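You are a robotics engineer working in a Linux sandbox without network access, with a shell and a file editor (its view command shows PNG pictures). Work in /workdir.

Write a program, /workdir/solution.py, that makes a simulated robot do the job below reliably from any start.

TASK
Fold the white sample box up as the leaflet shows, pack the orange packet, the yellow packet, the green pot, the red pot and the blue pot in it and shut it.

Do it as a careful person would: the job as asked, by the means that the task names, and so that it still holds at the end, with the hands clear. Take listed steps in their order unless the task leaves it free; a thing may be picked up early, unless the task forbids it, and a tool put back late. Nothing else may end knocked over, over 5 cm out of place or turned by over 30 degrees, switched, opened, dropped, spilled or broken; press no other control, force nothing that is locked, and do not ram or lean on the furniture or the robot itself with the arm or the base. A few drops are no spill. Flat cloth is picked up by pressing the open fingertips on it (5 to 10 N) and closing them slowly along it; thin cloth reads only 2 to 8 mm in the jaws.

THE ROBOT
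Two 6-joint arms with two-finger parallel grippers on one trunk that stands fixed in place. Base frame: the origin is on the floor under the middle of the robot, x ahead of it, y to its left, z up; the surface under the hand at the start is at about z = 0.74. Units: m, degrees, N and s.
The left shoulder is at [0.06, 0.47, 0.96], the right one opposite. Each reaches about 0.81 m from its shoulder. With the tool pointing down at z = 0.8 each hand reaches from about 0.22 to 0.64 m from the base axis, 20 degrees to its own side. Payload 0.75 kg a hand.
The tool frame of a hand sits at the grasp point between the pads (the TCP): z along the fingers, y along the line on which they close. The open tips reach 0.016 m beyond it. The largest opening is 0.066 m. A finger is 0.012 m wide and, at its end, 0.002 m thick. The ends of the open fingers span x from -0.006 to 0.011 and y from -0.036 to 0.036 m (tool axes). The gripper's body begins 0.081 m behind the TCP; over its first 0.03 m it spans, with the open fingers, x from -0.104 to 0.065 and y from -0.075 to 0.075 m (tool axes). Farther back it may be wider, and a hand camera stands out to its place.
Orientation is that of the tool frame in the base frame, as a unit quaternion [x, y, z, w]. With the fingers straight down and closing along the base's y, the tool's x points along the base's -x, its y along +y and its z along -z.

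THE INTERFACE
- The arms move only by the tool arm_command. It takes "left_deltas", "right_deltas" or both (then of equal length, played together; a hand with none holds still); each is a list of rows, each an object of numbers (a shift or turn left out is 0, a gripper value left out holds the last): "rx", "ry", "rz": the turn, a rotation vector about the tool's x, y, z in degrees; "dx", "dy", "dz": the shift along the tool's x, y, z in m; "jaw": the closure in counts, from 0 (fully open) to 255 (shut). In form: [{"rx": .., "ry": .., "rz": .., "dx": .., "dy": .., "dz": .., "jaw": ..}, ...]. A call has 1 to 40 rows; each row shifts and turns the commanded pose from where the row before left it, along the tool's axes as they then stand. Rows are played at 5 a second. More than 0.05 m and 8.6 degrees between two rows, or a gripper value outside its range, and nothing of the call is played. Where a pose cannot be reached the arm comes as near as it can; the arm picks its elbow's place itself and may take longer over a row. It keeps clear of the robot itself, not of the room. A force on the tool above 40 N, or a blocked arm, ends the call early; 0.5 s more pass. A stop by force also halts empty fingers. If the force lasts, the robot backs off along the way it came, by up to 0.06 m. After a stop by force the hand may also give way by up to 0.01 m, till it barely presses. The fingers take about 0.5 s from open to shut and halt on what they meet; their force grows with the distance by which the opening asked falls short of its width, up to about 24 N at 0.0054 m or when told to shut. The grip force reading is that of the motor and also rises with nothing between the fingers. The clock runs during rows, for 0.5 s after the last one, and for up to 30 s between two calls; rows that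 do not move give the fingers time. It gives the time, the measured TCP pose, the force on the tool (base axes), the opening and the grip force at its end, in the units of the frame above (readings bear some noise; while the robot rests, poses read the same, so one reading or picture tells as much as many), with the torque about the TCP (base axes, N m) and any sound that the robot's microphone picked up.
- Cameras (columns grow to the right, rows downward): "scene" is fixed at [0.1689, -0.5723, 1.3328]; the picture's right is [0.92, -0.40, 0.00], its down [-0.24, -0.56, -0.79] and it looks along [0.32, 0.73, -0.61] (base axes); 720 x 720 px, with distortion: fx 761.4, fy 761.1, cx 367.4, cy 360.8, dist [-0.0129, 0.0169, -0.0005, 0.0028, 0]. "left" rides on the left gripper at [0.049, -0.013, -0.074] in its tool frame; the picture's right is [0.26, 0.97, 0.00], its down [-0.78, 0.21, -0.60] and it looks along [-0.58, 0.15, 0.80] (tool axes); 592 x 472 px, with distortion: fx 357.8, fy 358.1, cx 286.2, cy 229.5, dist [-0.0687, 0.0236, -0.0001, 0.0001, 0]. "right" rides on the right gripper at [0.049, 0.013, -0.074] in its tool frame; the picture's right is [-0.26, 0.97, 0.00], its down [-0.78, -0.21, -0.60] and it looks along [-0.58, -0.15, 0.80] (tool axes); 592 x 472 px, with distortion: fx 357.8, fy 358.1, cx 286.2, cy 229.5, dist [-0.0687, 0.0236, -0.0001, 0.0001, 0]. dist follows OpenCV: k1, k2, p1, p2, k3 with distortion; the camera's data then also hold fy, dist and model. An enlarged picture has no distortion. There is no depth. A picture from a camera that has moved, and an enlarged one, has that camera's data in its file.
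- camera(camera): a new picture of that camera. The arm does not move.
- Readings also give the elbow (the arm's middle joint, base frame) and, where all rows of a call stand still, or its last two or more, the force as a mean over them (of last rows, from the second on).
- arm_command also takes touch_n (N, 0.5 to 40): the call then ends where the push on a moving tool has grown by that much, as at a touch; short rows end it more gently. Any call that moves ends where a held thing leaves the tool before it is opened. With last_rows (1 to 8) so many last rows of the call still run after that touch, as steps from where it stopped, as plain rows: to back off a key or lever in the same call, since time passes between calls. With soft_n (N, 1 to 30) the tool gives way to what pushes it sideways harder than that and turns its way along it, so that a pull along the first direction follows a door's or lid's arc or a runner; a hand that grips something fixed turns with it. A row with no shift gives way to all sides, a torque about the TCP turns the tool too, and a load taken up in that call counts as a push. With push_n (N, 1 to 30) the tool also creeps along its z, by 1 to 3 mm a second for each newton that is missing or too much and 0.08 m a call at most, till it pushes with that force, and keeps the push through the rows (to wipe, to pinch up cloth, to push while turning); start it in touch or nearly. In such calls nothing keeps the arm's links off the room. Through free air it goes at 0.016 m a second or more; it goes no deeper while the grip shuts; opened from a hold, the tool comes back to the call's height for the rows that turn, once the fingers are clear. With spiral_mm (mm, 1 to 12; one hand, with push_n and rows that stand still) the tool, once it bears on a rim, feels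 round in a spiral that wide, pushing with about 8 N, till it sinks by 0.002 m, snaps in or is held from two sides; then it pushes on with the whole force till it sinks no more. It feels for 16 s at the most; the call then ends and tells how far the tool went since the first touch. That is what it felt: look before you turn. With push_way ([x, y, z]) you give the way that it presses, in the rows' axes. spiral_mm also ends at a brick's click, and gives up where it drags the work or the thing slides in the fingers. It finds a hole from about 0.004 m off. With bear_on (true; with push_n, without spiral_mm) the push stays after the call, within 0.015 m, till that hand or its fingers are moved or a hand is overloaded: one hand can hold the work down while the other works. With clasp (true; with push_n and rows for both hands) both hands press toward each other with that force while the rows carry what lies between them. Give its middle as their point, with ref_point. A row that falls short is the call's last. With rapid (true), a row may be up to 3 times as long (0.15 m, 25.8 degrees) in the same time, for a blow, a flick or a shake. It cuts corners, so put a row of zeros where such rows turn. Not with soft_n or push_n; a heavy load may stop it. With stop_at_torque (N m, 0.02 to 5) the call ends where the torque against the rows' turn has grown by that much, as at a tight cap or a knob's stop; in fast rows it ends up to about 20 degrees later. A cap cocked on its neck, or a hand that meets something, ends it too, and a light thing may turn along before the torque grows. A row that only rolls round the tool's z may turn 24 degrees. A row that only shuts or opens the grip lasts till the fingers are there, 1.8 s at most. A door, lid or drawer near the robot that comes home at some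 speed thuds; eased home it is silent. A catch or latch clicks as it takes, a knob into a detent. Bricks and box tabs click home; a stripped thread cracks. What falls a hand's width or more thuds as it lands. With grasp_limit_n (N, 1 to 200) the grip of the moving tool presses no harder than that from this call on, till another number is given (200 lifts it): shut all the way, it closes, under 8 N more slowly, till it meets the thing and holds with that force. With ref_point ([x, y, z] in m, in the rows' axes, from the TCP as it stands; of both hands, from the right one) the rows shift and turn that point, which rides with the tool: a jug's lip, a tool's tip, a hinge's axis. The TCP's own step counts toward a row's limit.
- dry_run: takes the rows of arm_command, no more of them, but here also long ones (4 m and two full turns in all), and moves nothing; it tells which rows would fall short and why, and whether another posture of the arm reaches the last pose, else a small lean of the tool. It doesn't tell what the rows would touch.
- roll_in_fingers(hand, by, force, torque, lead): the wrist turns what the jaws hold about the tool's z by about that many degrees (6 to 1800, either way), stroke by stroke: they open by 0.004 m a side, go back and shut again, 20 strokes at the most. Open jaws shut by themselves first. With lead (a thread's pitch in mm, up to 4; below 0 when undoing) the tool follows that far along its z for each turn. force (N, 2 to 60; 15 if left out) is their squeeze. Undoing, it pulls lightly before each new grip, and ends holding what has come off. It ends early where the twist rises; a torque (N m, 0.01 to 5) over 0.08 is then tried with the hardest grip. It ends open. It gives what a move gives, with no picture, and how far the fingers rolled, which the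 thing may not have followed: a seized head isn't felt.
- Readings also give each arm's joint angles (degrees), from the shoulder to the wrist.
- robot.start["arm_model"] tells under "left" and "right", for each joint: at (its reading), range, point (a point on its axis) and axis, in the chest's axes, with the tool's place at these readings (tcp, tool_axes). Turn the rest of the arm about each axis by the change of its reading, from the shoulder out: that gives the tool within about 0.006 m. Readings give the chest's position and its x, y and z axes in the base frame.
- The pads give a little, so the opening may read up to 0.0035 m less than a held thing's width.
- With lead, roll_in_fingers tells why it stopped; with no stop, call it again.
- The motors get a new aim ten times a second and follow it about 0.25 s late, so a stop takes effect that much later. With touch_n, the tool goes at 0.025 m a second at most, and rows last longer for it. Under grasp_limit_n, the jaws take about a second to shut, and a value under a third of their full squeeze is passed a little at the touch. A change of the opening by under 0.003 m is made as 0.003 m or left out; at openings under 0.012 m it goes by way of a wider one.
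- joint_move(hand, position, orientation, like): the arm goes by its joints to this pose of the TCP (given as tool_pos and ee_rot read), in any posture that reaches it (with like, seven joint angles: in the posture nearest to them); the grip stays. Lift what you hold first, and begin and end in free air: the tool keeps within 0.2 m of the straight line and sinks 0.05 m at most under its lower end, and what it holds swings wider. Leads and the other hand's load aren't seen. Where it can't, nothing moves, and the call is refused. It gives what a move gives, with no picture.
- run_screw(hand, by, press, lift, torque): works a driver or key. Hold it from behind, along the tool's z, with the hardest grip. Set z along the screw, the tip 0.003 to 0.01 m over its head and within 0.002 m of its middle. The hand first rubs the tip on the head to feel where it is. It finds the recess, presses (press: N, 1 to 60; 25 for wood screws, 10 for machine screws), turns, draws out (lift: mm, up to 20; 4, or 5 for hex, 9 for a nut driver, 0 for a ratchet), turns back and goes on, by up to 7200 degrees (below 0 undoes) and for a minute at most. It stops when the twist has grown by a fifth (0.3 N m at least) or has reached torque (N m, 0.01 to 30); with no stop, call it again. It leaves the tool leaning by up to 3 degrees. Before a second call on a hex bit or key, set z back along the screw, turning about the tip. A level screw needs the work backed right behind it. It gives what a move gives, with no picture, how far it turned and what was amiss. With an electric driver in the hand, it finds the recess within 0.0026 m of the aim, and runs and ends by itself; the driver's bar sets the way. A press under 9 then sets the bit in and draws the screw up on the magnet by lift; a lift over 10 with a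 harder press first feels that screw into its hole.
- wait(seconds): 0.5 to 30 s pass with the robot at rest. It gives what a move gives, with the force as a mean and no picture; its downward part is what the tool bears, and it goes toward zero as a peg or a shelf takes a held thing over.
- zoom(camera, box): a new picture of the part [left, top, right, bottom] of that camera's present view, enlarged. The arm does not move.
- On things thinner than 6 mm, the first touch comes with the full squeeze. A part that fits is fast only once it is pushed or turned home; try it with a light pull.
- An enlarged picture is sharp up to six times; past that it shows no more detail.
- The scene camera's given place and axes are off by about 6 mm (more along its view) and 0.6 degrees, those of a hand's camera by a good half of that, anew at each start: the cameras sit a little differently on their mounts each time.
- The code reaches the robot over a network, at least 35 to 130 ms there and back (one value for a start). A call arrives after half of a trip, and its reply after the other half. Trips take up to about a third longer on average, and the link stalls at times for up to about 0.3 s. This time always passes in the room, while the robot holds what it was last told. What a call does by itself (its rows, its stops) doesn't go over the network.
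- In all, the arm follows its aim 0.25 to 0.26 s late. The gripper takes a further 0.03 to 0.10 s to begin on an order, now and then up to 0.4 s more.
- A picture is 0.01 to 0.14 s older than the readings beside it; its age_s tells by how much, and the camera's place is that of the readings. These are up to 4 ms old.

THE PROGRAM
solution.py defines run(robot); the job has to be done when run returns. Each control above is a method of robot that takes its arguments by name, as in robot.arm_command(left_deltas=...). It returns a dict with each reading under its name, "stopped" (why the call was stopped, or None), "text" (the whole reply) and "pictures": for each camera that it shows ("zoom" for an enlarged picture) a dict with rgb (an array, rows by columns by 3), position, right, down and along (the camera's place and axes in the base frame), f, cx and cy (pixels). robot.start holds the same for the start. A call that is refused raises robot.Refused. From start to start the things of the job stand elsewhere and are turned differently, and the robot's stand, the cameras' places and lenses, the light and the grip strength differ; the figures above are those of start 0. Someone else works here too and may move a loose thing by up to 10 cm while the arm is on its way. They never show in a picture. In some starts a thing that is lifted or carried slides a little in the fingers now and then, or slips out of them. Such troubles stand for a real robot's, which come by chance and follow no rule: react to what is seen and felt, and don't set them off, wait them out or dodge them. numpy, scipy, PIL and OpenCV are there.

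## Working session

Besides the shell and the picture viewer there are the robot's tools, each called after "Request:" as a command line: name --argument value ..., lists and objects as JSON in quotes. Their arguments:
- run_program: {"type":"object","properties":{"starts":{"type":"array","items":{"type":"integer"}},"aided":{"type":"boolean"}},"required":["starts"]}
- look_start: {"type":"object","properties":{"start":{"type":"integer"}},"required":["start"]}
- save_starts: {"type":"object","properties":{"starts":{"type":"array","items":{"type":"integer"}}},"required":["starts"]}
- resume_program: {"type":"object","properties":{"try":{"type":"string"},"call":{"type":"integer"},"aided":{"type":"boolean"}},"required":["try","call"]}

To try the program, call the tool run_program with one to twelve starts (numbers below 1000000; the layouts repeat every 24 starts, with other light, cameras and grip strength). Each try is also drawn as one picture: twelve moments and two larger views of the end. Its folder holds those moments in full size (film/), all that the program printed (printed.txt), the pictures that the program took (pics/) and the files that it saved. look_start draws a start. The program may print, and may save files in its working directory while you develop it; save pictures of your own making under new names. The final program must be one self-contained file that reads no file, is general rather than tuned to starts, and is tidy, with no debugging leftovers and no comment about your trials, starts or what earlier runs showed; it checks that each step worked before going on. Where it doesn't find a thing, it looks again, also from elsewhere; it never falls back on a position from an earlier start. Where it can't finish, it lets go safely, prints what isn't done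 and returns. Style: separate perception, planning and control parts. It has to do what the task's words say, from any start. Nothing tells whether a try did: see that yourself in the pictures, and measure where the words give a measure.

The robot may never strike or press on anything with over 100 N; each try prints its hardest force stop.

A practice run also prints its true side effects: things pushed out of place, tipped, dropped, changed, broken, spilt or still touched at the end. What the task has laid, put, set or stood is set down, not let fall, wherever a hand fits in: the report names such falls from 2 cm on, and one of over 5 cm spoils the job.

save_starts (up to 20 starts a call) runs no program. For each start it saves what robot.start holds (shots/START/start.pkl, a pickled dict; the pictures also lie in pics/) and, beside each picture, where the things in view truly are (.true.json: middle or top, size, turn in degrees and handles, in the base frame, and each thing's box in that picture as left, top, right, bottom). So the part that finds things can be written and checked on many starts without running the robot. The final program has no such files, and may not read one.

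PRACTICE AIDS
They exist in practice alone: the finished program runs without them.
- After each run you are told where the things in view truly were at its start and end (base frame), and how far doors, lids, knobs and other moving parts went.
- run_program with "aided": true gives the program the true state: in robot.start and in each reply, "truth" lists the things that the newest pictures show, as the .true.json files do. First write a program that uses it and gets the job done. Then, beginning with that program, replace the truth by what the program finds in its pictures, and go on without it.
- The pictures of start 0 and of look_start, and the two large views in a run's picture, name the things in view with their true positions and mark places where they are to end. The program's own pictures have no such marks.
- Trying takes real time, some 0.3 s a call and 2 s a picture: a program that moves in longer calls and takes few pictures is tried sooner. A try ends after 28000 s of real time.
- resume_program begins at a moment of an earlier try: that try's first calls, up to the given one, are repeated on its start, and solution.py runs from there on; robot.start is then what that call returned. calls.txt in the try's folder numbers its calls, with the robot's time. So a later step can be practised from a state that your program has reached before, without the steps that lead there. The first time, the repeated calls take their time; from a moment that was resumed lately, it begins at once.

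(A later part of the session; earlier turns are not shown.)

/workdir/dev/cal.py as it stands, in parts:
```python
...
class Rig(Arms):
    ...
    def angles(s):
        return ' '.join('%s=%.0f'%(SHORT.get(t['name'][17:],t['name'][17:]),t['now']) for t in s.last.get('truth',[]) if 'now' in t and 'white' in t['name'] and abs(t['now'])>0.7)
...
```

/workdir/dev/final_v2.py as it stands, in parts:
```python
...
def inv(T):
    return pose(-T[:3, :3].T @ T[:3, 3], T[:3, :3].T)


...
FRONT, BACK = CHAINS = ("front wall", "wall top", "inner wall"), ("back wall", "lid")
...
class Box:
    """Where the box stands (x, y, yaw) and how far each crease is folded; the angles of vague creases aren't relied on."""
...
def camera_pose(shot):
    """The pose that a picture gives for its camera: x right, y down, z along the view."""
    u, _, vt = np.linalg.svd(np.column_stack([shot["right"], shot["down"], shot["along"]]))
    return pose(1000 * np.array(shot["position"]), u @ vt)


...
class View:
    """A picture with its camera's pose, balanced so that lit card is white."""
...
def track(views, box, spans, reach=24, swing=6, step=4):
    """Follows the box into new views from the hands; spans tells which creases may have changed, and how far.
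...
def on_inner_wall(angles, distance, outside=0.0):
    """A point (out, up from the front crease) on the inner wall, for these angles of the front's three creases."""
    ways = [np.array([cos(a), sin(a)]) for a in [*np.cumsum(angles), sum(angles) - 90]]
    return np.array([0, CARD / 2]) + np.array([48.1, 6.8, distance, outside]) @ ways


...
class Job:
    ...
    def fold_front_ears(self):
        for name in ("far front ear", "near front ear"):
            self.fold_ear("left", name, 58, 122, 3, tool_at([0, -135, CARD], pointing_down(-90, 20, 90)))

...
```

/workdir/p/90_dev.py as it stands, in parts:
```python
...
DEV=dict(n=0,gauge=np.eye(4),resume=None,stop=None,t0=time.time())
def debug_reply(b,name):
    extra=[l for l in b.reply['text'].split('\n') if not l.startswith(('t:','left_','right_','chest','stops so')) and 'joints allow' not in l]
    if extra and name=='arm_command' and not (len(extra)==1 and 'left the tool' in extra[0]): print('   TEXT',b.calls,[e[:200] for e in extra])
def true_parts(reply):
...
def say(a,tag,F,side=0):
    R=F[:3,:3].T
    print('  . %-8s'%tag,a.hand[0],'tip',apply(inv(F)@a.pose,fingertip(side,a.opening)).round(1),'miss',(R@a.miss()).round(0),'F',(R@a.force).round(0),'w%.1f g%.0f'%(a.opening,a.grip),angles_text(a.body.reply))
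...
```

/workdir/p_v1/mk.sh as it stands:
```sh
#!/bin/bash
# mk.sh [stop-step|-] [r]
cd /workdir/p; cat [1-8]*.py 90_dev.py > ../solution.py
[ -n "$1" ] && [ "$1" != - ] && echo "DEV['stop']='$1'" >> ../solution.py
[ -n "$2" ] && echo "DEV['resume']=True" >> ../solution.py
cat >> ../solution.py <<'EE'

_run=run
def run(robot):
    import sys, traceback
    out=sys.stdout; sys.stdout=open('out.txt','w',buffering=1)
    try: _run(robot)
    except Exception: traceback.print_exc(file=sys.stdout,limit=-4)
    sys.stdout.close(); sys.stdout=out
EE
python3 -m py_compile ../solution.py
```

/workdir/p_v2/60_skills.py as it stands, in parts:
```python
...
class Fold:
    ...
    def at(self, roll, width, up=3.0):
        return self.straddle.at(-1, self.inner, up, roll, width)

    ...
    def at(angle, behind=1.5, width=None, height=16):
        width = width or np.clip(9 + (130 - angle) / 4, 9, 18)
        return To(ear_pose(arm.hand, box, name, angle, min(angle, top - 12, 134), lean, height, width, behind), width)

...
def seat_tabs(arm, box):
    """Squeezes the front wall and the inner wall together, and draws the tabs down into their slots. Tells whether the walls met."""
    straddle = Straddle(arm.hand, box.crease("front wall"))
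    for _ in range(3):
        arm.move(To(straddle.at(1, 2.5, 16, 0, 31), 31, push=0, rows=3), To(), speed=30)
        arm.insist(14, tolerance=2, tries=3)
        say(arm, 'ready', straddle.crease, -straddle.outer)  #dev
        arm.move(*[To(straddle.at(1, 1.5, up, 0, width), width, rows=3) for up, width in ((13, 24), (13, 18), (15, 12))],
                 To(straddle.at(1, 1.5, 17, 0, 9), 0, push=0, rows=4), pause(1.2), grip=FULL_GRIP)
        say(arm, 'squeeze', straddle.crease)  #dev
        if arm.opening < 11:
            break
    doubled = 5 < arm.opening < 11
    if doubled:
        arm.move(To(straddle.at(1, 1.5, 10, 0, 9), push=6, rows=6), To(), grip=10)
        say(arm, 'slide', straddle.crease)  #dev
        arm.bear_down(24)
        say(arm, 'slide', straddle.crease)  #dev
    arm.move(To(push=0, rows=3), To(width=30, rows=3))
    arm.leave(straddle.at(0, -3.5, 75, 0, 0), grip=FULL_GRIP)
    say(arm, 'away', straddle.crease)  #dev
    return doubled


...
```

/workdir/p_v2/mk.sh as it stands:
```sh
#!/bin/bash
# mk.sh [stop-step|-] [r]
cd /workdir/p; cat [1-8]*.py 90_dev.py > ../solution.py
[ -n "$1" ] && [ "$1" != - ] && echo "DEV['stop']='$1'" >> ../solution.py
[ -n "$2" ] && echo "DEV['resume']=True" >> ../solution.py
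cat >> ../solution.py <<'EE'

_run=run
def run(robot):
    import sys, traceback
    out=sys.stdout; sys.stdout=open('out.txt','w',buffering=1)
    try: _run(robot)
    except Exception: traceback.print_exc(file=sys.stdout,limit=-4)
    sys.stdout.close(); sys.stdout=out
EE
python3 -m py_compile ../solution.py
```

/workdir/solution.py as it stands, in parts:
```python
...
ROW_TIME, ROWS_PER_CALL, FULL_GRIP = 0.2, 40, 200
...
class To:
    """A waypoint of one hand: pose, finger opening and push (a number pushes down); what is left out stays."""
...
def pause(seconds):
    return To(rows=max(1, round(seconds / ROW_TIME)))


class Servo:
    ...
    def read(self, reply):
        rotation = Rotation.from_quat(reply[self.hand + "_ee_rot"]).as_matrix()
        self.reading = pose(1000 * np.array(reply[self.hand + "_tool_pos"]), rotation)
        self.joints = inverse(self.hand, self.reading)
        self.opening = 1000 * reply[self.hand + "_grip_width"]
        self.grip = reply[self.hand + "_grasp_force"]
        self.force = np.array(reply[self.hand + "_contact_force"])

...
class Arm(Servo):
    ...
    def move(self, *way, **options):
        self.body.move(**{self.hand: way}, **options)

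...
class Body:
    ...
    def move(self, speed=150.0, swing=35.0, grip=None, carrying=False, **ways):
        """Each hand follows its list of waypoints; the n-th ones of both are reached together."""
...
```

```bash
cd /workdir; python3 - <<'E'
import glob,re,os,json,runpy,cv2,numpy as np,pickle
def durs(d,a,b):
    L=[l.split() for l in open(d+'/calls.txt')]; t=[float(x[1]) for x in L]
    return ' '.join('%s%.1f'%({'arm_command':'','camera':'C','wait':'W','joint_move':'J'}[L[i][3]],t[i]-t[i-1]) for i in range(a,b))
print('failed',durs('runs/102_start143',406,442)); print('normal',durs('runs/103_start143',449,487))
S=runpy.run_path('dev/final_v2.py'); globals().update({k:v for k,v in S.items() if not k.startswith('__')})
st=pickle.load(open('runs/103_start143/fold_front_ears.pkl','rb')); box=Box(*st['box'])
ref=pickle.load(open(glob.glob('runs/103_start143/v044_look.pkl')[0],'rb')); corr=inv(camera_pose(ref['shot']))@ref['pose']
def load(f):
    j=json.load(open(f[:-3]+'json')); j['rgb']=cv2.imread(f)[:,:,::-1].copy(); return View(j,camera_pose(j)@corr)
for f in ('458','478','495'):
    v=load('runs/102_start143/pics/%s_left.png'%f)
    for spans in ({'wall top':(-2.5,50)},{'inner wall':(-2.5,50)}):
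        fit,d=track([v],box,spans); print(f,fit.box.place.round(1),{k:round(fit.box.angles[k],1) for k in FRONT},fit.good.sum(),'edge %.1f'%on_inner_wall([fit.box.angles[k] for k in FRONT],47)[1])
E
grep -h "^LOOK.*\*WT=" runs/09[1-4]*/out.txt | grep -v "FW=" | grep -o "WT=[-0-9]*([-0-9]*)" | sort | uniq -c | sort -k2,2V | awk '{printf "%s×%s ",$2,$1}'
```

```text
failed C0.1 4.0 1.8 1.0 1.2 1.2 1.2 1.9 1.3 1.4 6.2 6.2 6.4 2.5 2.0 W3.5 2.2 J0.8 4.4 C0.0 4.4 1.8 1.0 1.1 1.2 1.2 1.2 6.6 2.4 2.1 2.1 W4.6 2.5 J0.8 4.4 C0.1
normal 1.6 C0.0 4.0 1.8 1.0 1.2 1.2 1.1 1.2 1.4 1.4 1.4 6.2 6.1 2.1 2.0 6.6 W3.6 2.1 J0.8 4.4 C0.1 4.2 1.8 1.0 1.0 1.2 1.1 1.2 6.8 2.9 1.6 2.1 W4.6 2.5 J0.8 4.4 C0.1
458 [380.6  88.9  -0.8] {'front wall': 0.0, 'wall top': np.float64(-1.9), 'inner wall': np.float64(0.1)} 343 edge -0.3
458 [380.5  88.9  -0.8] {'front wall': 0.0, 'wall top': 0.0, 'inner wall': np.float64(3.1)} 343 edge 4.1
478 [380.5  88.1  -0.7] {'front wall': 0.0, 'wall top': np.float64(5.9), 'inner wall': np.float64(-0.1)} 347 edge 6.9
478 [380.5  88.1  -0.7] {'front wall': 0.0, 'wall top': 0.0, 'inner wall': np.float64(7.2)} 348 edge 7.4
495 [380.1  89.   -0.6] {'front wall': 0.0, 'wall top': np.float64(20.7), 'inner wall': np.float64(0.1)} 339 edge 20.6
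495 [380.1  89.   -0.6] {'front wall': 0.0, 'wall top': 0.0, 'inner wall': np.float64(31.7)} 347 edge 26.2
WT=5(8)×1 WT=7(8)×5 WT=7(9)×9 WT=7(10)×2 WT=8(9)×3 WT=8(10)×2 WT=9(9)×1 WT=9(10)×2 WT=21(23)×2 WT=22(23)×2 WT=22(24)×4 WT=23(24)×9 WT=23(25)×1 WT=24(25)×3 WT=24(26)×1 WT=25(25)×2 WT=25(26)×1 
```

```bash
cd /workdir; rm -rf px; cp -r p px; cd px; sed -i 's|/workdir/p;|/workdir/px;|' mk.sh; python3 - <<'E'
s=open('60_skills.py').read()
i=s.index('    if doubled:\n        arm.move(To(straddle.at(1, 1.5, 10, 0, 9), push=6')
s=s[:i]+'''    def t(tag): say(arm, tag, straddle.crease)
    if doubled:
        arm.move(To(straddle.at(1, 1.5, 22, 0, 9), push=0, rows=4), To(), grip=5); t('up')
        arm.move(To(width=0, push=3, rows=4), pause(0.6), grip=FULL_GRIP); t('full')
        for push in (15, 25, 32):
            arm.move(To(straddle.at(1, 1.5, 13, 0, 9), push=push, rows=4), pause(0.4), grip=FULL_GRIP); t('push%d' % push)
        for roll in (8, 15, 0, -8, -15, 0):
            arm.move(To(straddle.at(1, 1.5, 11, roll, 9), push=22, rows=4), pause(0.4), grip=FULL_GRIP); t('roll%d' % roll)
    raise RuntimeError('end of experiment')
'''+s[i:]
open('60_skills.py','w').write(s)
s=open('90_dev.py').read().replace("def debug_reply(b,name):\n","def debug_reply(b,name):\n    if b.calls>90: raise RuntimeError('cap')\n"); open('90_dev.py','w').write(s)
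E
./mk.sh lock_front; sed -i "s|^DEV\['stop'\]='lock_front'|DEV['stop']='lock_front'; DEV['most']=0; DEV['force']='/workdir/runs/103_start143/fold_front_ears.pkl'|" ../solution.py; python3 -m py_compile ../solution.py; grep -c "end of experiment\|'cap'" ../solution.py
```

```text
2
```

Request:
resume_program --try "runs/102_start143" --call 472 --aided true

```text
start 143: the program ran to its end; ended at 1053 s after 40 calls; force stops 1, the hardest at 40 N; side effects: sample box is still touched; sample box front is still touched; sample box roll is still touched; sample box inner is still touched; picture: runs/105_start143/film.png
truly, at the start (base frame, m): white sample box middle [0.338, 0.108, 0.741], turned -176.0 degrees; orange packet middle [0.546, -0.102, 0.75], turned -90.0 degrees; white sample box inside top [0.338, 0.106, 0.743], turned -176.0 degrees; yellow packet middle [0.55, -0.235, 0.75], turned 5.0 degrees; green pot middle [0.53, 0.193, 0.75], turned -74.0 degrees; red pot middle [0.538, 0.106, 0.75], turned -106.0 degrees; blue pot middle [0.527, 0.009, 0.75], turned 170.0 degrees; white sample box front wall middle [0.331, 0.213, 0.741], turned to -0.0 degrees (shut 90.0, open 0.0); white sample box wall top middle [0.329, 0.24, 0.741], turned to -0.0 degrees (shut 90.0, open 0.0); white sample box inner wall middle [0.327, 0.267, 0.741], turned to -0.0 degrees (shut 90.0, open 0.0); white sample box left front ear middle [0.456, 0.223, 0.741], turned to -0.0 degrees (shut 90.0, open 0.0); white sample box left side middle [0.463, 0.116, 0.741], turned to 0.0 degrees (shut 90.0, open 0.0); white sample box right front ear middle [0.205, 0.206, 0.741], turned to -0.0 degrees (shut 90.0, open 0.0); upright grey clip middle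 [0.375, -0.518, 0.753], turned -90.0 degrees; white sample box right side middle [0.213, 0.099, 0.741], turned to 0.0 degrees (shut 90.0, open 0.0); upright grey clip middle [0.375, -0.482, 0.753], turned -90.0 degrees
truly, at the end (base frame, m): white sample box middle [0.375, 0.09, 0.741], turned 179.0 degrees; orange packet middle [0.575, -0.103, 0.75], turned -115.0 degrees; white sample box inside top [0.375, 0.088, 0.743], turned 179.0 degrees; yellow packet middle [0.55, -0.235, 0.75], turned 5.0 degrees; green pot middle [0.569, 0.192, 0.75], turned -74.0 degrees; red pot middle [0.571, 0.103, 0.75], turned -107.0 degrees; blue pot middle [0.562, 0.012, 0.75], turned 171.0 degrees; white sample box front wall middle [0.377, 0.174, 0.766], turned to 83.9 degrees (shut 90.0, open 0.0); white sample box inner wall middle [0.377, 0.155, 0.784], turned to 110.7 degrees (shut 90.0, open 0.0); white sample box wall top middle [0.377, 0.176, 0.793], turned to 14.6 degrees (shut 90.0, open 0.0); white sample box back wall middle [0.373, -0.016, 0.742], turned to 0.0 degrees (shut 90.0, open 0.0); white sample box left front ear middle [0.451, 0.167, 0.767], turned to 89.0 degrees (shut 90.0, open 0.0); white sample box left back ear middle [0.449, 0.008, 0.767], turned to 86.6 degrees (shut 90.0, open 0.0); white sample box right front ear middle [0.303, 0.17, 0.767], turned to 88.9 degrees (shut 90.0, open 0.0); white sample box right back ear middle [0.298, 0.012, 0.767], turned to 87.7 degrees (shut 90.0, open 0.0); white sample box left side middle [0.478, 0.087, 0.766], turned to 87.3 degrees (shut 90.0, open 0.0)
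truly, parts that move: white sample box front wall turns from 90 (shut) to 0 (open) degrees: -0 at the start, -0 to 91 on the way, 83.9 at the end; white sample box wall top turns from 90 (shut) to 0 (open) degrees: -0 at the start, -0 to 32.7 on the way, 14.6 at the end; white sample box inner wall turns from 90 (shut) to 0 (open) degrees: -0 at the start, -0 to 129 on the way, 110.7 at the end; white sample box left front ear turns from 90 (shut) to 0 (open) degrees: -0 at the start, -0 to 95.9 on the way, 89 at the end; white sample box left side turns from 90 (shut) to 0 (open) degrees: 0 at the start, 0 to 87.3 on the way, 87.3 at the end; white sample box right front ear turns from 90 (shut) to 0 (open) degrees: -0 at the start, -0 to 104.4 on the way, 88.9 at the end; white sample box right side turns from 90 (shut) to 0 (open) degrees: 0 at the start, 0 to 72.7 on the way, 72.7 at the end; white sample box right back ear turns from 90 (shut) to 0 (open) degrees: 87.7 at the start, 87.7 to 87.7 on the way, 87.7 at the end
```

```bash
cd /workdir; cp dev/final_v2.py solution.py; sed -n '/squeeze/,$p' runs/105_start143/out.txt | cut -c1-170 | sed 's/EFF=[0-9-]* //; s/ENF=[0-9-]* //; s/E[FN]B=[0-9-]* //g; s/S[FN]=[0-9-]* //g; s/miss \[[^]]*\] //' | grep -v "^  File\|^    \|^Trace" | head -20
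```

```text
  . squeeze  l tip [-5.1 11.7  6. ] F [-7. -1. -7.] w26.8 g19  tab[-28.3  13.3]FW=90 IW=129 WT=20 @374,90,3,-1 til
   TEXT 40 ['stopped in row 4 (right hand): the force on the tool passed its limit at 40 N (the readings are from after the stop); the commanded pose is now the measured 
Setback: stopped in row 4 (right hand): the force on the tool passed its limit at 40 N (the readings are from after the stop); the commanded pose is now the measured one.
SETBACK 40 stopped in row 4 (right hand): the force on the tool passed its limit at 40 N (the readings are from after the stop); the commanded pose is now the measured on
<run_path>.Setback: stopped in row 4 (right hand): the force on the tool passed its limit at 40 N (the readings are from after the stop); the commanded pose is now the me

During handling of the above exception, another exception occurred:

RuntimeError: enough
```

```bash
cd /workdir && cmp solution.py dev/final_v2.py && echo SAME && python3 -m py_compile solution.py && echo COMPILES && wc -l solution.py && grep -nE "open\(|imwrite|pickle|truth|\.save\(|np\.load|start [0-9]+|TODO|DEBUG|debug" solution.py; sed -n 1,40p solution.py; ls
```

```text
SAME
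COMPILES
1975 solution.py
import contextlib
import itertools
import re

import cv2
import numpy as np
from scipy.optimize import least_squares
from scipy.spatial.transform import Rotation

# =====================================================================================
# Geometry: lengths in mm, angles in degrees, poses as 4 x 4 matrices in the base frame
# =====================================================================================

HANDS = ("left", "right")
X, Y, Z = np.eye(3)
TABLE = 740.0


def unit(v):
    v = np.asarray(v, float)
    return v / np.linalg.norm(v)


def sin(deg):
    return np.sin(np.radians(deg))


def cos(deg):
    return np.cos(np.radians(deg))


def bearing(v):
    return np.degrees(np.arctan2(v[1], v[0]))


def wrap(deg):
    return (deg + 180) % 360 - 180


def spin(vector):
__pycache__
a.jpg
a.png
b.png
dev
ends_097.jpg
ends_098.jpg
ends_101.jpg
ends_102.jpg
f143.jpg
m0.jpg
m1.jpg
m2.jpg
m3.jpg
old
p
p_v1
p_v2
pics
px
runs
shots
solution.py
start0
sv.jpg
x
```

Request:
run_program --starts '[156,157,158,159,160,161,162,163,164,165,166,167]' --aided false

```text
start 156: the program ran to its end; ended at 2157 s after 1043 calls; force stops 0; side effects: none; picture: runs/106_start156/film.png
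truly, at the start (base frame, m): white sample box middle [0.334, 0.108, 0.741], turned 154.0 degrees; orange packet middle [0.483, -0.12, 0.75], turned -59.0 degrees; white sample box inside top [0.333, 0.106, 0.743], turned 154.0 degrees; yellow packet middle [0.469, -0.234, 0.75], turned 146.0 degrees; green pot middle [0.55, 0.19, 0.75], turned -82.0 degrees; red pot middle [0.55, 0.108, 0.75], turned -102.0 degrees; blue pot middle [0.529, 0.018, 0.75], turned -96.0 degrees; white sample box left lid wing middle [0.345, -0.131, 0.741], turned to 0.0 degrees (shut 90.0, open 0.0); white sample box lid middle [0.243, -0.077, 0.741], turned to 0.0 degrees (shut 90.0, open 0.0); white sample box left back ear middle [0.4, -0.042, 0.741], turned to 0.0 degrees (shut 90.0, open 0.0); white sample box back wall middle [0.287, 0.013, 0.741], turned to -0.0 degrees (shut 90.0, open 0.0); white sample box front wall middle [0.381, 0.202, 0.741], turned to -0.0 degrees (shut 90.0, open 0.0); white sample box right side middle [0.222, 0.163, 0.741], turned to 0.0 degrees (shut 90.0, open 0.0); white sample box lid flap middle [0.2, -0.164, 0.741], turned to 0.0 degrees (shut 90.0, open 0.0); white sample box wall top middle [0.393, 0.227, 0.741], turned to -0.0 degrees (shut 90.0, open 0.0); white sample box right front ear middle [0.269, 0.259, 0.741], turned to -0.0 degrees (shut 90.0, open 0.0)
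truly, at the end (base frame, m): white sample box inside top [0.338, 0.095, 0.743], turned -180.0 degrees; upright grey clip middle [0.375, -0.41, 0.753], turned -90.0 degrees; upright grey clip middle [0.375, -0.446, 0.753], turned -90.0 degrees; upright grey clip middle [0.375, -0.482, 0.753], turned -90.0 degrees; small red t-shirt middle [0.426, 0.505, 0.742], its own corners (two of the hem, then the upper outer ends) [[0.194, 0.339, 0.742], [0.194, 0.672, 0.742], [0.541, 0.758, 0.743], [0.54, 0.253, 0.741]], the middle of its top edge [0.629, 0.505, 0.742], 100% lying open; upright grey clip middle [0.375, -0.518, 0.753], turned -90.0 degrees; white sample box wall top middle [0.338, 0.176, 0.789], turned to 94.8 degrees (shut 90.0, open 0.0); white sample box front wall middle [0.338, 0.179, 0.766], turned to 89.4 degrees (shut 90.0, open 0.0); white sample box inner wall middle [0.338, 0.172, 0.765], turned to 84.3 degrees (shut 90.0, open 0.0); white sample box lid flap middle [0.338, 0.167, 0.766], turned to 85.7 degrees (shut 90.0, open 0.0); long sample strip middle [0.575, -0.41, 0.768], turned -90.0 degrees; short sample strip middle [0.562, -0.446, 0.762], turned -90.0 degrees; medium sample strip middle [0.567, -0.482, 0.765], turned -90.0 degrees; long sample strip middle [0.575, -0.518, 0.768], turned -90.0 degrees; white sample box lid middle [0.338, 0.09, 0.788], turned to 94.0 degrees (shut 90.0, open 0.0); white sample box right side middle [0.237, 0.096, 0.766], turned to 89.8 degrees (shut 90.0, open 0.0)
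truly, parts that move: white sample box left lid wing turns from 90 (shut) to 0 (open) degrees: 0 at the start, 0 to 156.3 on the way, 91.2 at the end; white sample box lid turns from 90 (shut) to 0 (open) degrees: 0 at the start, -0.3 to 94 on the way, 94 at the end; white sample box left back ear turns from 90 (shut) to 0 (open) degrees: 0 at the start, -28 to 147 on the way, 89.4 at the end; white sample box back wall turns from 90 (shut) to 0 (open) degrees: -0 at the start, -1.2 to 90.9 on the way, 87.5 at the end; white sample box front wall turns from 90 (shut) to 0 (open) degrees: -0 at the start, -0.1 to 90.5 on the way, 89.4 at the end; white sample box right side turns from 90 (shut) to 0 (open) degrees: 0 at the start, 0 to 146.9 on the way, 89.8 at the end; white sample box lid flap turns from 90 (shut) to 0 (open) degrees: 0 at the start, 0 to 126.4 on the way, 85.7 at the end; white sample box wall top turns from 90 (shut) to 0 (open) degrees: -0 at the start, -0 to 101.9 on the way, 94.8 at the end
Setback: the views of the blank disagree.
Done: find the blank.
Done: fold up the far side.
Done: make room.
Done: fold up the near side.
Done: fold in the back ears.
Done: fold in the front ears.
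Done: fold and lock the front wall.
Done: fold up the wings and the flap.
Done: draw the box near.
Done: pack the packets and the pots.
Done: shut the lid.
The box is folded, packed and shut.

start 157: the program ran to its end; ended at 1834 s after 894 calls; force stops 0; side effects: none; picture: runs/106_start157/film.png
truly, at the start (base frame, m): white sample box middle [0.35, 0.095, 0.741], turned 178.0 degrees; orange packet middle [0.552, -0.111, 0.75], turned -87.0 degrees; white sample box inside top [0.349, 0.093, 0.743], turned 178.0 degrees; yellow packet middle [0.477, -0.236, 0.75], turned 17.0 degrees; green pot middle [0.547, 0.16, 0.75], turned -86.0 degrees; red pot middle [0.547, 0.072, 0.75], turned -103.0 degrees; white sample box lid flap middle [0.338, -0.208, 0.741], turned to 0.0 degrees (shut 90.0, open 0.0); white sample box lid middle [0.342, -0.112, 0.741], turned to 0.0 degrees (shut 90.0, open 0.0); white sample box left lid wing middle [0.457, -0.119, 0.741], turned to 0.0 degrees (shut 90.0, open 0.0); white sample box right lid wing middle [0.226, -0.11, 0.741], turned to 0.0 degrees (shut 90.0, open 0.0); white sample box back wall middle [0.346, -0.011, 0.741], turned to -0.0 degrees (shut 90.0, open 0.0); white sample box left back ear middle [0.471, -0.015, 0.741], turned to 0.0 degrees (shut 90.0, open 0.0); white sample box front wall middle [0.353, 0.2, 0.741], turned to -0.0 degrees (shut 90.0, open 0.0); white sample box wall top middle [0.354, 0.228, 0.741], turned to -0.0 degrees (shut 90.0, open 0.0); white sample box right front ear middle [0.228, 0.207, 0.741], turned to -0.0 degrees (shut 90.0, open 0.0); white sample box inner wall middle [0.355, 0.255, 0.741], turned to -0.0 degrees (shut 90.0, open 0.0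)
truly, at the end (base frame, m): white sample box inside top [0.34, 0.091, 0.743], turned -178.0 degrees; upright grey clip middle [0.375, -0.46, 0.753], turned -90.0 degrees; small red t-shirt middle [0.426, 0.455, 0.742], its own corners (two of the hem, then the upper outer ends) [[0.196, 0.288, 0.742], [0.194, 0.622, 0.742], [0.541, 0.708, 0.742], [0.538, 0.204, 0.742]], the middle of its top edge [0.629, 0.455, 0.742], 100% lying open; upright grey clip middle [0.375, -0.496, 0.753], turned -90.0 degrees; upright grey clip middle [0.375, -0.532, 0.753], turned -90.0 degrees; white sample box wall top middle [0.337, 0.171, 0.789], turned to 90.7 degrees (shut 90.0, open 0.0); upright grey clip middle [0.375, -0.568, 0.753], turned -90.0 degrees; white sample box front wall middle [0.337, 0.174, 0.766], turned to 89.4 degrees (shut 90.0, open 0.0); white sample box inner wall middle [0.338, 0.167, 0.766], turned to 88.4 degrees (shut 90.0, open 0.0); white sample box lid flap middle [0.338, 0.162, 0.766], turned to 85.9 degrees (shut 90.0, open 0.0); long sample strip middle [0.575, -0.46, 0.768], turned -90.0 degrees; short sample strip middle [0.562, -0.496, 0.762], turned -90.0 degrees; medium sample strip middle [0.567, -0.532, 0.765], turned -90.0 degrees; white sample box lid middle [0.34, 0.085, 0.788], turned to 93.8 degrees (shut 90.0, open 0.0); long sample strip middle [0.575, -0.568, 0.768], turned -90.0 degrees; white sample box right lid wing middle [0.243, 0.085, 0.769], turned to 90.0 degrees (shut 90.0, open 0.0)
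truly, parts that move: white sample box lid flap turns from 90 (shut) to 0 (open) degrees: 0 at the start, 0 to 119.2 on the way, 85.9 at the end; white sample box lid turns from 90 (shut) to 0 (open) degrees: 0 at the start, -0.2 to 94.8 on the way, 93.8 at the end; white sample box left lid wing turns from 90 (shut) to 0 (open) degrees: 0 at the start, 0 to 157.8 on the way, 91.6 at the end; white sample box right lid wing turns from 90 (shut) to 0 (open) degrees: 0 at the start, 0 to 154.9 on the way, 90 at the end; white sample box back wall turns from 90 (shut) to 0 (open) degrees: -0 at the start, -0.6 to 90.7 on the way, 87.4 at the end; white sample box left back ear turns from 90 (shut) to 0 (open) degrees: 0 at the start, -2.7 to 148.5 on the way, 89.4 at the end; white sample box front wall turns from 90 (shut) to 0 (open) degrees: -0 at the start, -0.1 to 90.6 on the way, 89.4 at the end; white sample box wall top turns from 90 (shut) to 0 (open) degrees: -0 at the start, -0 to 101.3 on the way, 90.7 at the end
Done: find the blank.
Done: fold up the far side.
Done: make room.
Done: fold up the near side.
Done: fold in the back ears.
Done: fold in the front ears.
Done: fold and lock the front wall.
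Done: fold up the wings and the flap.
Done: draw the box near.
Done: pack the packets and the pots.
Done: shut the lid.
The box is folded, packed and shut.

start 158: the program ran to its end; ended at 1861 s after 889 calls; force stops 0; side effects: none; picture: runs/106_start158/film.png
truly, at the start (base frame, m): white sample box middle [0.301, 0.005, 0.741], turned 175.0 degrees; orange packet middle [0.523, -0.031, 0.75], turned -99.0 degrees; white sample box inside top [0.301, 0.003, 0.743], turned 175.0 degrees; yellow packet middle [0.496, -0.151, 0.75], turned 114.0 degrees; green pot middle [0.431, 0.221, 0.75], turned -119.0 degrees; red pot middle [0.523, 0.051, 0.75], turned -105.0 degrees; blue pot middle [0.53, -0.239, 0.75], turned 67.0 degrees; white sample box left lid wing middle [0.399, -0.213, 0.741], turned to 0.0 degrees (shut 90.0, open 0.0); white sample box left back ear middle [0.418, -0.11, 0.741], turned to 0.0 degrees (shut 90.0, open 0.0); white sample box lid middle [0.285, -0.201, 0.741], turned to 0.0 degrees (shut 90.0, open 0.0); upright grey clip middle [0.375, -0.41, 0.753], turned -90.0 degrees; white sample box lid flap middle [0.277, -0.296, 0.741], turned to 0.0 degrees (shut 90.0, open 0.0); white sample box front wall middle [0.309, 0.11, 0.741], turned to -0.0 degrees (shut 90.0, open 0.0); white sample box wall top middle [0.312, 0.138, 0.741], turned to -0.0 degrees (shut 90.0, open 0.0); white sample box inner wall middle [0.314, 0.164, 0.741], turned to 0.0 degrees (shut 90.0, open 0.0); upright grey clip middle [0.375, -0.446, 0.753], turned -90.0 degrees
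truly, at the end (base frame, m): white sample box middle [0.353, 0.016, 0.741], turned 180.0 degrees; white sample box inside top [0.353, 0.015, 0.743], turned 180.0 degrees; upright grey clip middle [0.375, -0.41, 0.753], turned -90.0 degrees; upright grey clip middle [0.375, -0.446, 0.753], turned -90.0 degrees; upright grey clip middle [0.375, -0.482, 0.753], turned -90.0 degrees; upright grey clip middle [0.375, -0.518, 0.753], turned -90.0 degrees; small red t-shirt middle [0.426, 0.505, 0.742], its own corners (two of the hem, then the upper outer ends) [[0.195, 0.338, 0.742], [0.195, 0.671, 0.742], [0.541, 0.757, 0.743], [0.541, 0.253, 0.743]], the middle of its top edge [0.629, 0.505, 0.742], 100% lying open; long sample strip middle [0.575, -0.41, 0.768], turned -90.0 degrees; short sample strip middle [0.562, -0.446, 0.762], turned -90.0 degrees; medium sample strip middle [0.567, -0.482, 0.765], turned -90.0 degrees; long sample strip middle [0.575, -0.518, 0.768], turned -90.0 degrees; white sample box wall top middle [0.353, 0.095, 0.789], turned to 92.6 degrees (shut 90.0, open 0.0); white sample box front wall middle [0.353, 0.098, 0.766], turned to 89.4 degrees (shut 90.0, open 0.0); white sample box inner wall middle [0.353, 0.091, 0.766], turned to 86.6 degrees (shut 90.0, open 0.0); white sample box lid flap middle [0.353, 0.087, 0.763], turned to 85.3 degrees (shut 90.0, open 0.0); white sample box back wall middle [0.352, -0.066, 0.766], turned to 88.0 degrees (shut 90.0, open 0.0)
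truly, parts that move: white sample box left lid wing turns from 90 (shut) to 0 (open) degrees: 0 at the start, 0 to 155.8 on the way, 90.5 at the end; white sample box left back ear turns from 90 (shut) to 0 (open) degrees: 0 at the start, -24.8 to 146.6 on the way, 89.5 at the end; white sample box lid turns from 90 (shut) to 0 (open) degrees: 0 at the start, -0.2 to 94.4 on the way, 94.4 at the end; white sample box lid flap turns from 90 (shut) to 0 (open) degrees: 0 at the start, 0 to 116.8 on the way, 85.3 at the end; white sample box front wall turns from 90 (shut) to 0 (open) degrees: -0 at the start, -0.1 to 90.5 on the way, 89.4 at the end; white sample box wall top turns from 90 (shut) to 0 (open) degrees: -0 at the start, -0 to 102.9 on the way, 92.6 at the end; white sample box inner wall turns from 90 (shut) to 0 (open) degrees: 0 at the start, -1.2 to 109.2 on the way, 86.6 at the end; white sample box left front ear turns from 90 (shut) to 0 (open) degrees: -0 at the start, -24.8 to 124.4 on the way, 89.6 at the end
Done: find the blank.
Done: fold up the far side.
Done: make room.
Done: fold up the near side.
Done: fold in the back ears.
Done: fold in the front ears.
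Done: fold and lock the front wall.
Done: fold up the wings and the flap.
Done: draw the box near.
Done: pack the packets and the pots.
Done: shut the lid.
The box is folded, packed and shut.

start 159: the program ran to its end; ended at 1660 s after 794 calls; force stops 0; side effects: none; picture: runs/106_start159/film.png
truly, at the start (base frame, m): white sample box middle [0.404, 0.111, 0.741], turned -176.0 degrees; orange packet middle [0.591, -0.24, 0.75], turned 126.0 degrees; white sample box inside top [0.404, 0.109, 0.743], turned -176.0 degrees; yellow packet middle [0.606, -0.146, 0.75], turned -86.0 degrees; green pot middle [0.603, 0.191, 0.75], turned -89.0 degrees; red pot middle [0.599, 0.117, 0.75], turned -7.0 degrees; blue pot middle [0.6, 0.026, 0.75], turned -86.0 degrees; white sample box front wall middle [0.397, 0.217, 0.741], turned to -0.0 degrees (shut 90.0, open 0.0); white sample box wall top middle [0.395, 0.244, 0.741], turned to -0.0 degrees (shut 90.0, open 0.0); white sample box inner wall middle [0.393, 0.271, 0.741], turned to -0.0 degrees (shut 90.0, open 0.0); white sample box right front ear middle [0.271, 0.21, 0.741], turned to -0.0 degrees (shut 90.0, open 0.0); white sample box right side middle [0.278, 0.103, 0.741], turned to 0.0 degrees (shut 90.0, open 0.0); white sample box left front ear middle [0.522, 0.226, 0.741], turned to -0.0 degrees (shut 90.0, open 0.0); white sample box left side middle [0.529, 0.119, 0.741], turned to 0.0 degrees (shut 90.0, open 0.0); white sample box back wall middle [0.411, 0.006, 0.741], turned to -0.0 degrees (shut 90.0, open 0.0); white sample box right back ear middle [0.285, -0.002, 0.741], turned to 0.0 degrees (shut 90.0, open 0.0)
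truly, at the end (base frame, m): white sample box inside top [0.35, 0.084, 0.743], turned -180.0 degrees; upright grey clip middle [0.425, -0.41, 0.753], turned -90.0 degrees; upright grey clip middle [0.425, -0.446, 0.753], turned -90.0 degrees; upright grey clip middle [0.425, -0.482, 0.753], turned -90.0 degrees; upright grey clip middle [0.425, -0.518, 0.753], turned -90.0 degrees; small red t-shirt middle [0.476, 0.505, 0.742], its own corners (two of the hem, then the upper outer ends) [[0.245, 0.338, 0.742], [0.245, 0.672, 0.742], [0.591, 0.758, 0.743], [0.591, 0.252, 0.743]], the middle of its top edge [0.679, 0.505, 0.742], 100% lying open; white sample box wall top middle [0.35, 0.164, 0.789], turned to 91.9 degrees (shut 90.0, open 0.0); white sample box front wall middle [0.35, 0.167, 0.766], turned to 89.4 degrees (shut 90.0, open 0.0); white sample box inner wall middle [0.35, 0.16, 0.766], turned to 87.2 degrees (shut 90.0, open 0.0); white sample box lid flap middle [0.35, 0.156, 0.763], turned to 85.0 degrees (shut 90.0, open 0.0); long sample strip middle [0.625, -0.41, 0.768], turned -90.0 degrees; short sample strip middle [0.612, -0.446, 0.762], turned -90.0 degrees; medium sample strip middle [0.617, -0.482, 0.765], turned -90.0 degrees; white sample box lid middle [0.35, 0.079, 0.786], turned to 94.7 degrees (shut 90.0, open 0.0); long sample strip middle [0.625, -0.518, 0.768], turned -90.0 degrees; white sample box right side middle [0.249, 0.085, 0.766], turned to 89.6 degrees (shut 90.0, open 0.0)
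truly, parts that move: white sample box front wall turns from 90 (shut) to 0 (open) degrees: -0 at the start, -0.1 to 90.6 on the way, 89.4 at the end; white sample box wall top turns from 90 (shut) to 0 (open) degrees: -0 at the start, -0 to 99.5 on the way, 91.9 at the end; white sample box inner wall turns from 90 (shut) to 0 (open) degrees: -0 at the start, -1.2 to 109.3 on the way, 87.2 at the end; white sample box right front ear turns from 90 (shut) to 0 (open) degrees: -0 at the start, -1.7 to 123.7 on the way, 89.6 at the end; white sample box right side turns from 90 (shut) to 0 (open) degrees: 0 at the start, 0 to 134.5 on the way, 89.6 at the end; white sample box left front ear turns from 90 (shut) to 0 (open) degrees: -0 at the start, -4.4 to 124.3 on the way, 89.6 at the end; white sample box left side turns from 90 (shut) to 0 (open) degrees: 0 at the start, 0 to 136.6 on the way, 89.4 at the end; white sample box back wall turns from 90 (shut) to 0 (open) degrees: -0 at the start, -1.1 to 90.5 on the way, 87.8 at the end
Done: find the blank.
Done: fold up the far side.
Done: make room.
Done: fold up the near side.
Done: fold in the back ears.
Done: fold in the front ears.
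Done: fold and lock the front wall.
Done: fold up the wings and the flap.
Done: draw the box near.
Done: pack the packets and the pots.
Done: shut the lid.
The box is folded, packed and shut.

start 160: the program ran to its end; ended at 2106 s after 1001 calls; force stops 1, the hardest at 40 N; side effects: none; picture: runs/106_start160/film.png
truly, at the start (base frame, m): white sample box middle [0.344, -0.018, 0.741], turned -180.0 degrees; orange packet middle [0.552, -0.062, 0.75], turned 14.0 degrees; white sample box inside top [0.344, -0.019, 0.743], turned -180.0 degrees; yellow packet middle [0.543, -0.212, 0.75], turned 1.0 degrees; green pot middle [0.487, 0.206, 0.75], turned -45.0 degrees; red pot middle [0.545, 0.105, 0.75], turned -103.0 degrees; blue pot middle [0.541, 0.003, 0.75], turned -89.0 degrees; white sample box inner wall middle [0.343, 0.142, 0.741], turned to 0.0 degrees (shut 90.0, open 0.0); white sample box wall top middle [0.344, 0.116, 0.741], turned to -0.0 degrees (shut 90.0, open 0.0); white sample box front wall middle [0.344, 0.088, 0.741], turned to -0.0 degrees (shut 90.0, open 0.0); white sample box left front ear middle [0.469, 0.091, 0.741], turned to -0.0 degrees (shut 90.0, open 0.0); white sample box right front ear middle [0.218, 0.089, 0.741], turned to -0.0 degrees (shut 90.0, open 0.0); white sample box left side middle [0.47, -0.017, 0.741], turned to 0.0 degrees (shut 90.0, open 0.0); ink pad middle [0.26, -0.998, 0.828], turned -180.0 degrees; white sample box right side middle [0.219, -0.018, 0.741], turned to 0.0 degrees (shut 90.0, open 0.0); upright grey clip middle [0.375, -0.518, 0.753], turned -90.0 degrees
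truly, at the end (base frame, m): white sample box middle [0.347, 0.024, 0.742], turned 180.0 degrees; white sample box inside top [0.347, 0.022, 0.743], turned 180.0 degrees; upright grey clip middle [0.375, -0.41, 0.753], turned -90.0 degrees; upright grey clip middle [0.375, -0.446, 0.753], turned -90.0 degrees; upright grey clip middle [0.375, -0.482, 0.753], turned -90.0 degrees; upright grey clip middle [0.375, -0.518, 0.753], turned -90.0 degrees; small red t-shirt middle [0.426, 0.505, 0.742], its own corners (two of the hem, then the upper outer ends) [[0.194, 0.339, 0.742], [0.194, 0.672, 0.742], [0.541, 0.758, 0.743], [0.541, 0.253, 0.743]], the middle of its top edge [0.629, 0.505, 0.742], 100% lying open; long sample strip middle [0.575, -0.41, 0.768], turned -90.0 degrees; short sample strip middle [0.562, -0.446, 0.762], turned -90.0 degrees; medium sample strip middle [0.567, -0.482, 0.765], turned -90.0 degrees; long sample strip middle [0.575, -0.518, 0.768], turned -90.0 degrees; white sample box wall top middle [0.347, 0.102, 0.789], turned to 94.9 degrees (shut 90.0, open 0.0); white sample box front wall middle [0.347, 0.105, 0.766], turned to 89.4 degrees (shut 90.0, open 0.0); white sample box inner wall middle [0.347, 0.098, 0.765], turned to 84.2 degrees (shut 90.0, open 0.0); white sample box lid flap middle [0.347, 0.094, 0.768], turned to 86.3 degrees (shut 90.0, open 0.0); white sample box back wall middle [0.346, -0.059, 0.766], turned to 87.4 degrees (shut 90.0, open 0.0)
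truly, parts that move: white sample box inner wall turns from 90 (shut) to 0 (open) degrees: 0 at the start, -1.2 to 108.1 on the way, 84.2 at the end; white sample box wall top turns from 90 (shut) to 0 (open) degrees: -0 at the start, -0 to 102.2 on the way, 94.9 at the end; white sample box front wall turns from 90 (shut) to 0 (open) degrees: -0 at the start, -0.1 to 90.5 on the way, 89.4 at the end; white sample box left front ear turns from 90 (shut) to 0 (open) degrees: -0 at the start, -5.5 to 122.3 on the way, 89.6 at the end; white sample box right front ear turns from 90 (shut) to 0 (open) degrees: -0 at the start, -24.6 to 123.3 on the way, 89.6 at the end; white sample box left side turns from 90 (shut) to 0 (open) degrees: 0 at the start, 0 to 137.2 on the way, 89.8 at the end; white sample box right side turns from 90 (shut) to 0 (open) degrees: 0 at the start, 0 to 145.7 on the way, 89.8 at the end; white sample box lid flap turns from 90 (shut) to 0 (open) degrees: 0 at the start, 0 to 125.8 on the way, 86.3 at the end
Done: find the blank.
Done: fold up the far side.
Done: make room.
Done: fold up the near side.
Done: fold in the back ears.
Done: fold in the front ears.
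Done: fold and lock the front wall.
Setback: stopped in row 7 (right hand): the force on the tool passed its limit at 40 N (the readings are from after the stop); the commanded pose is now the measured one.
Done: fold up the wings and the flap.
Done: draw the box near.
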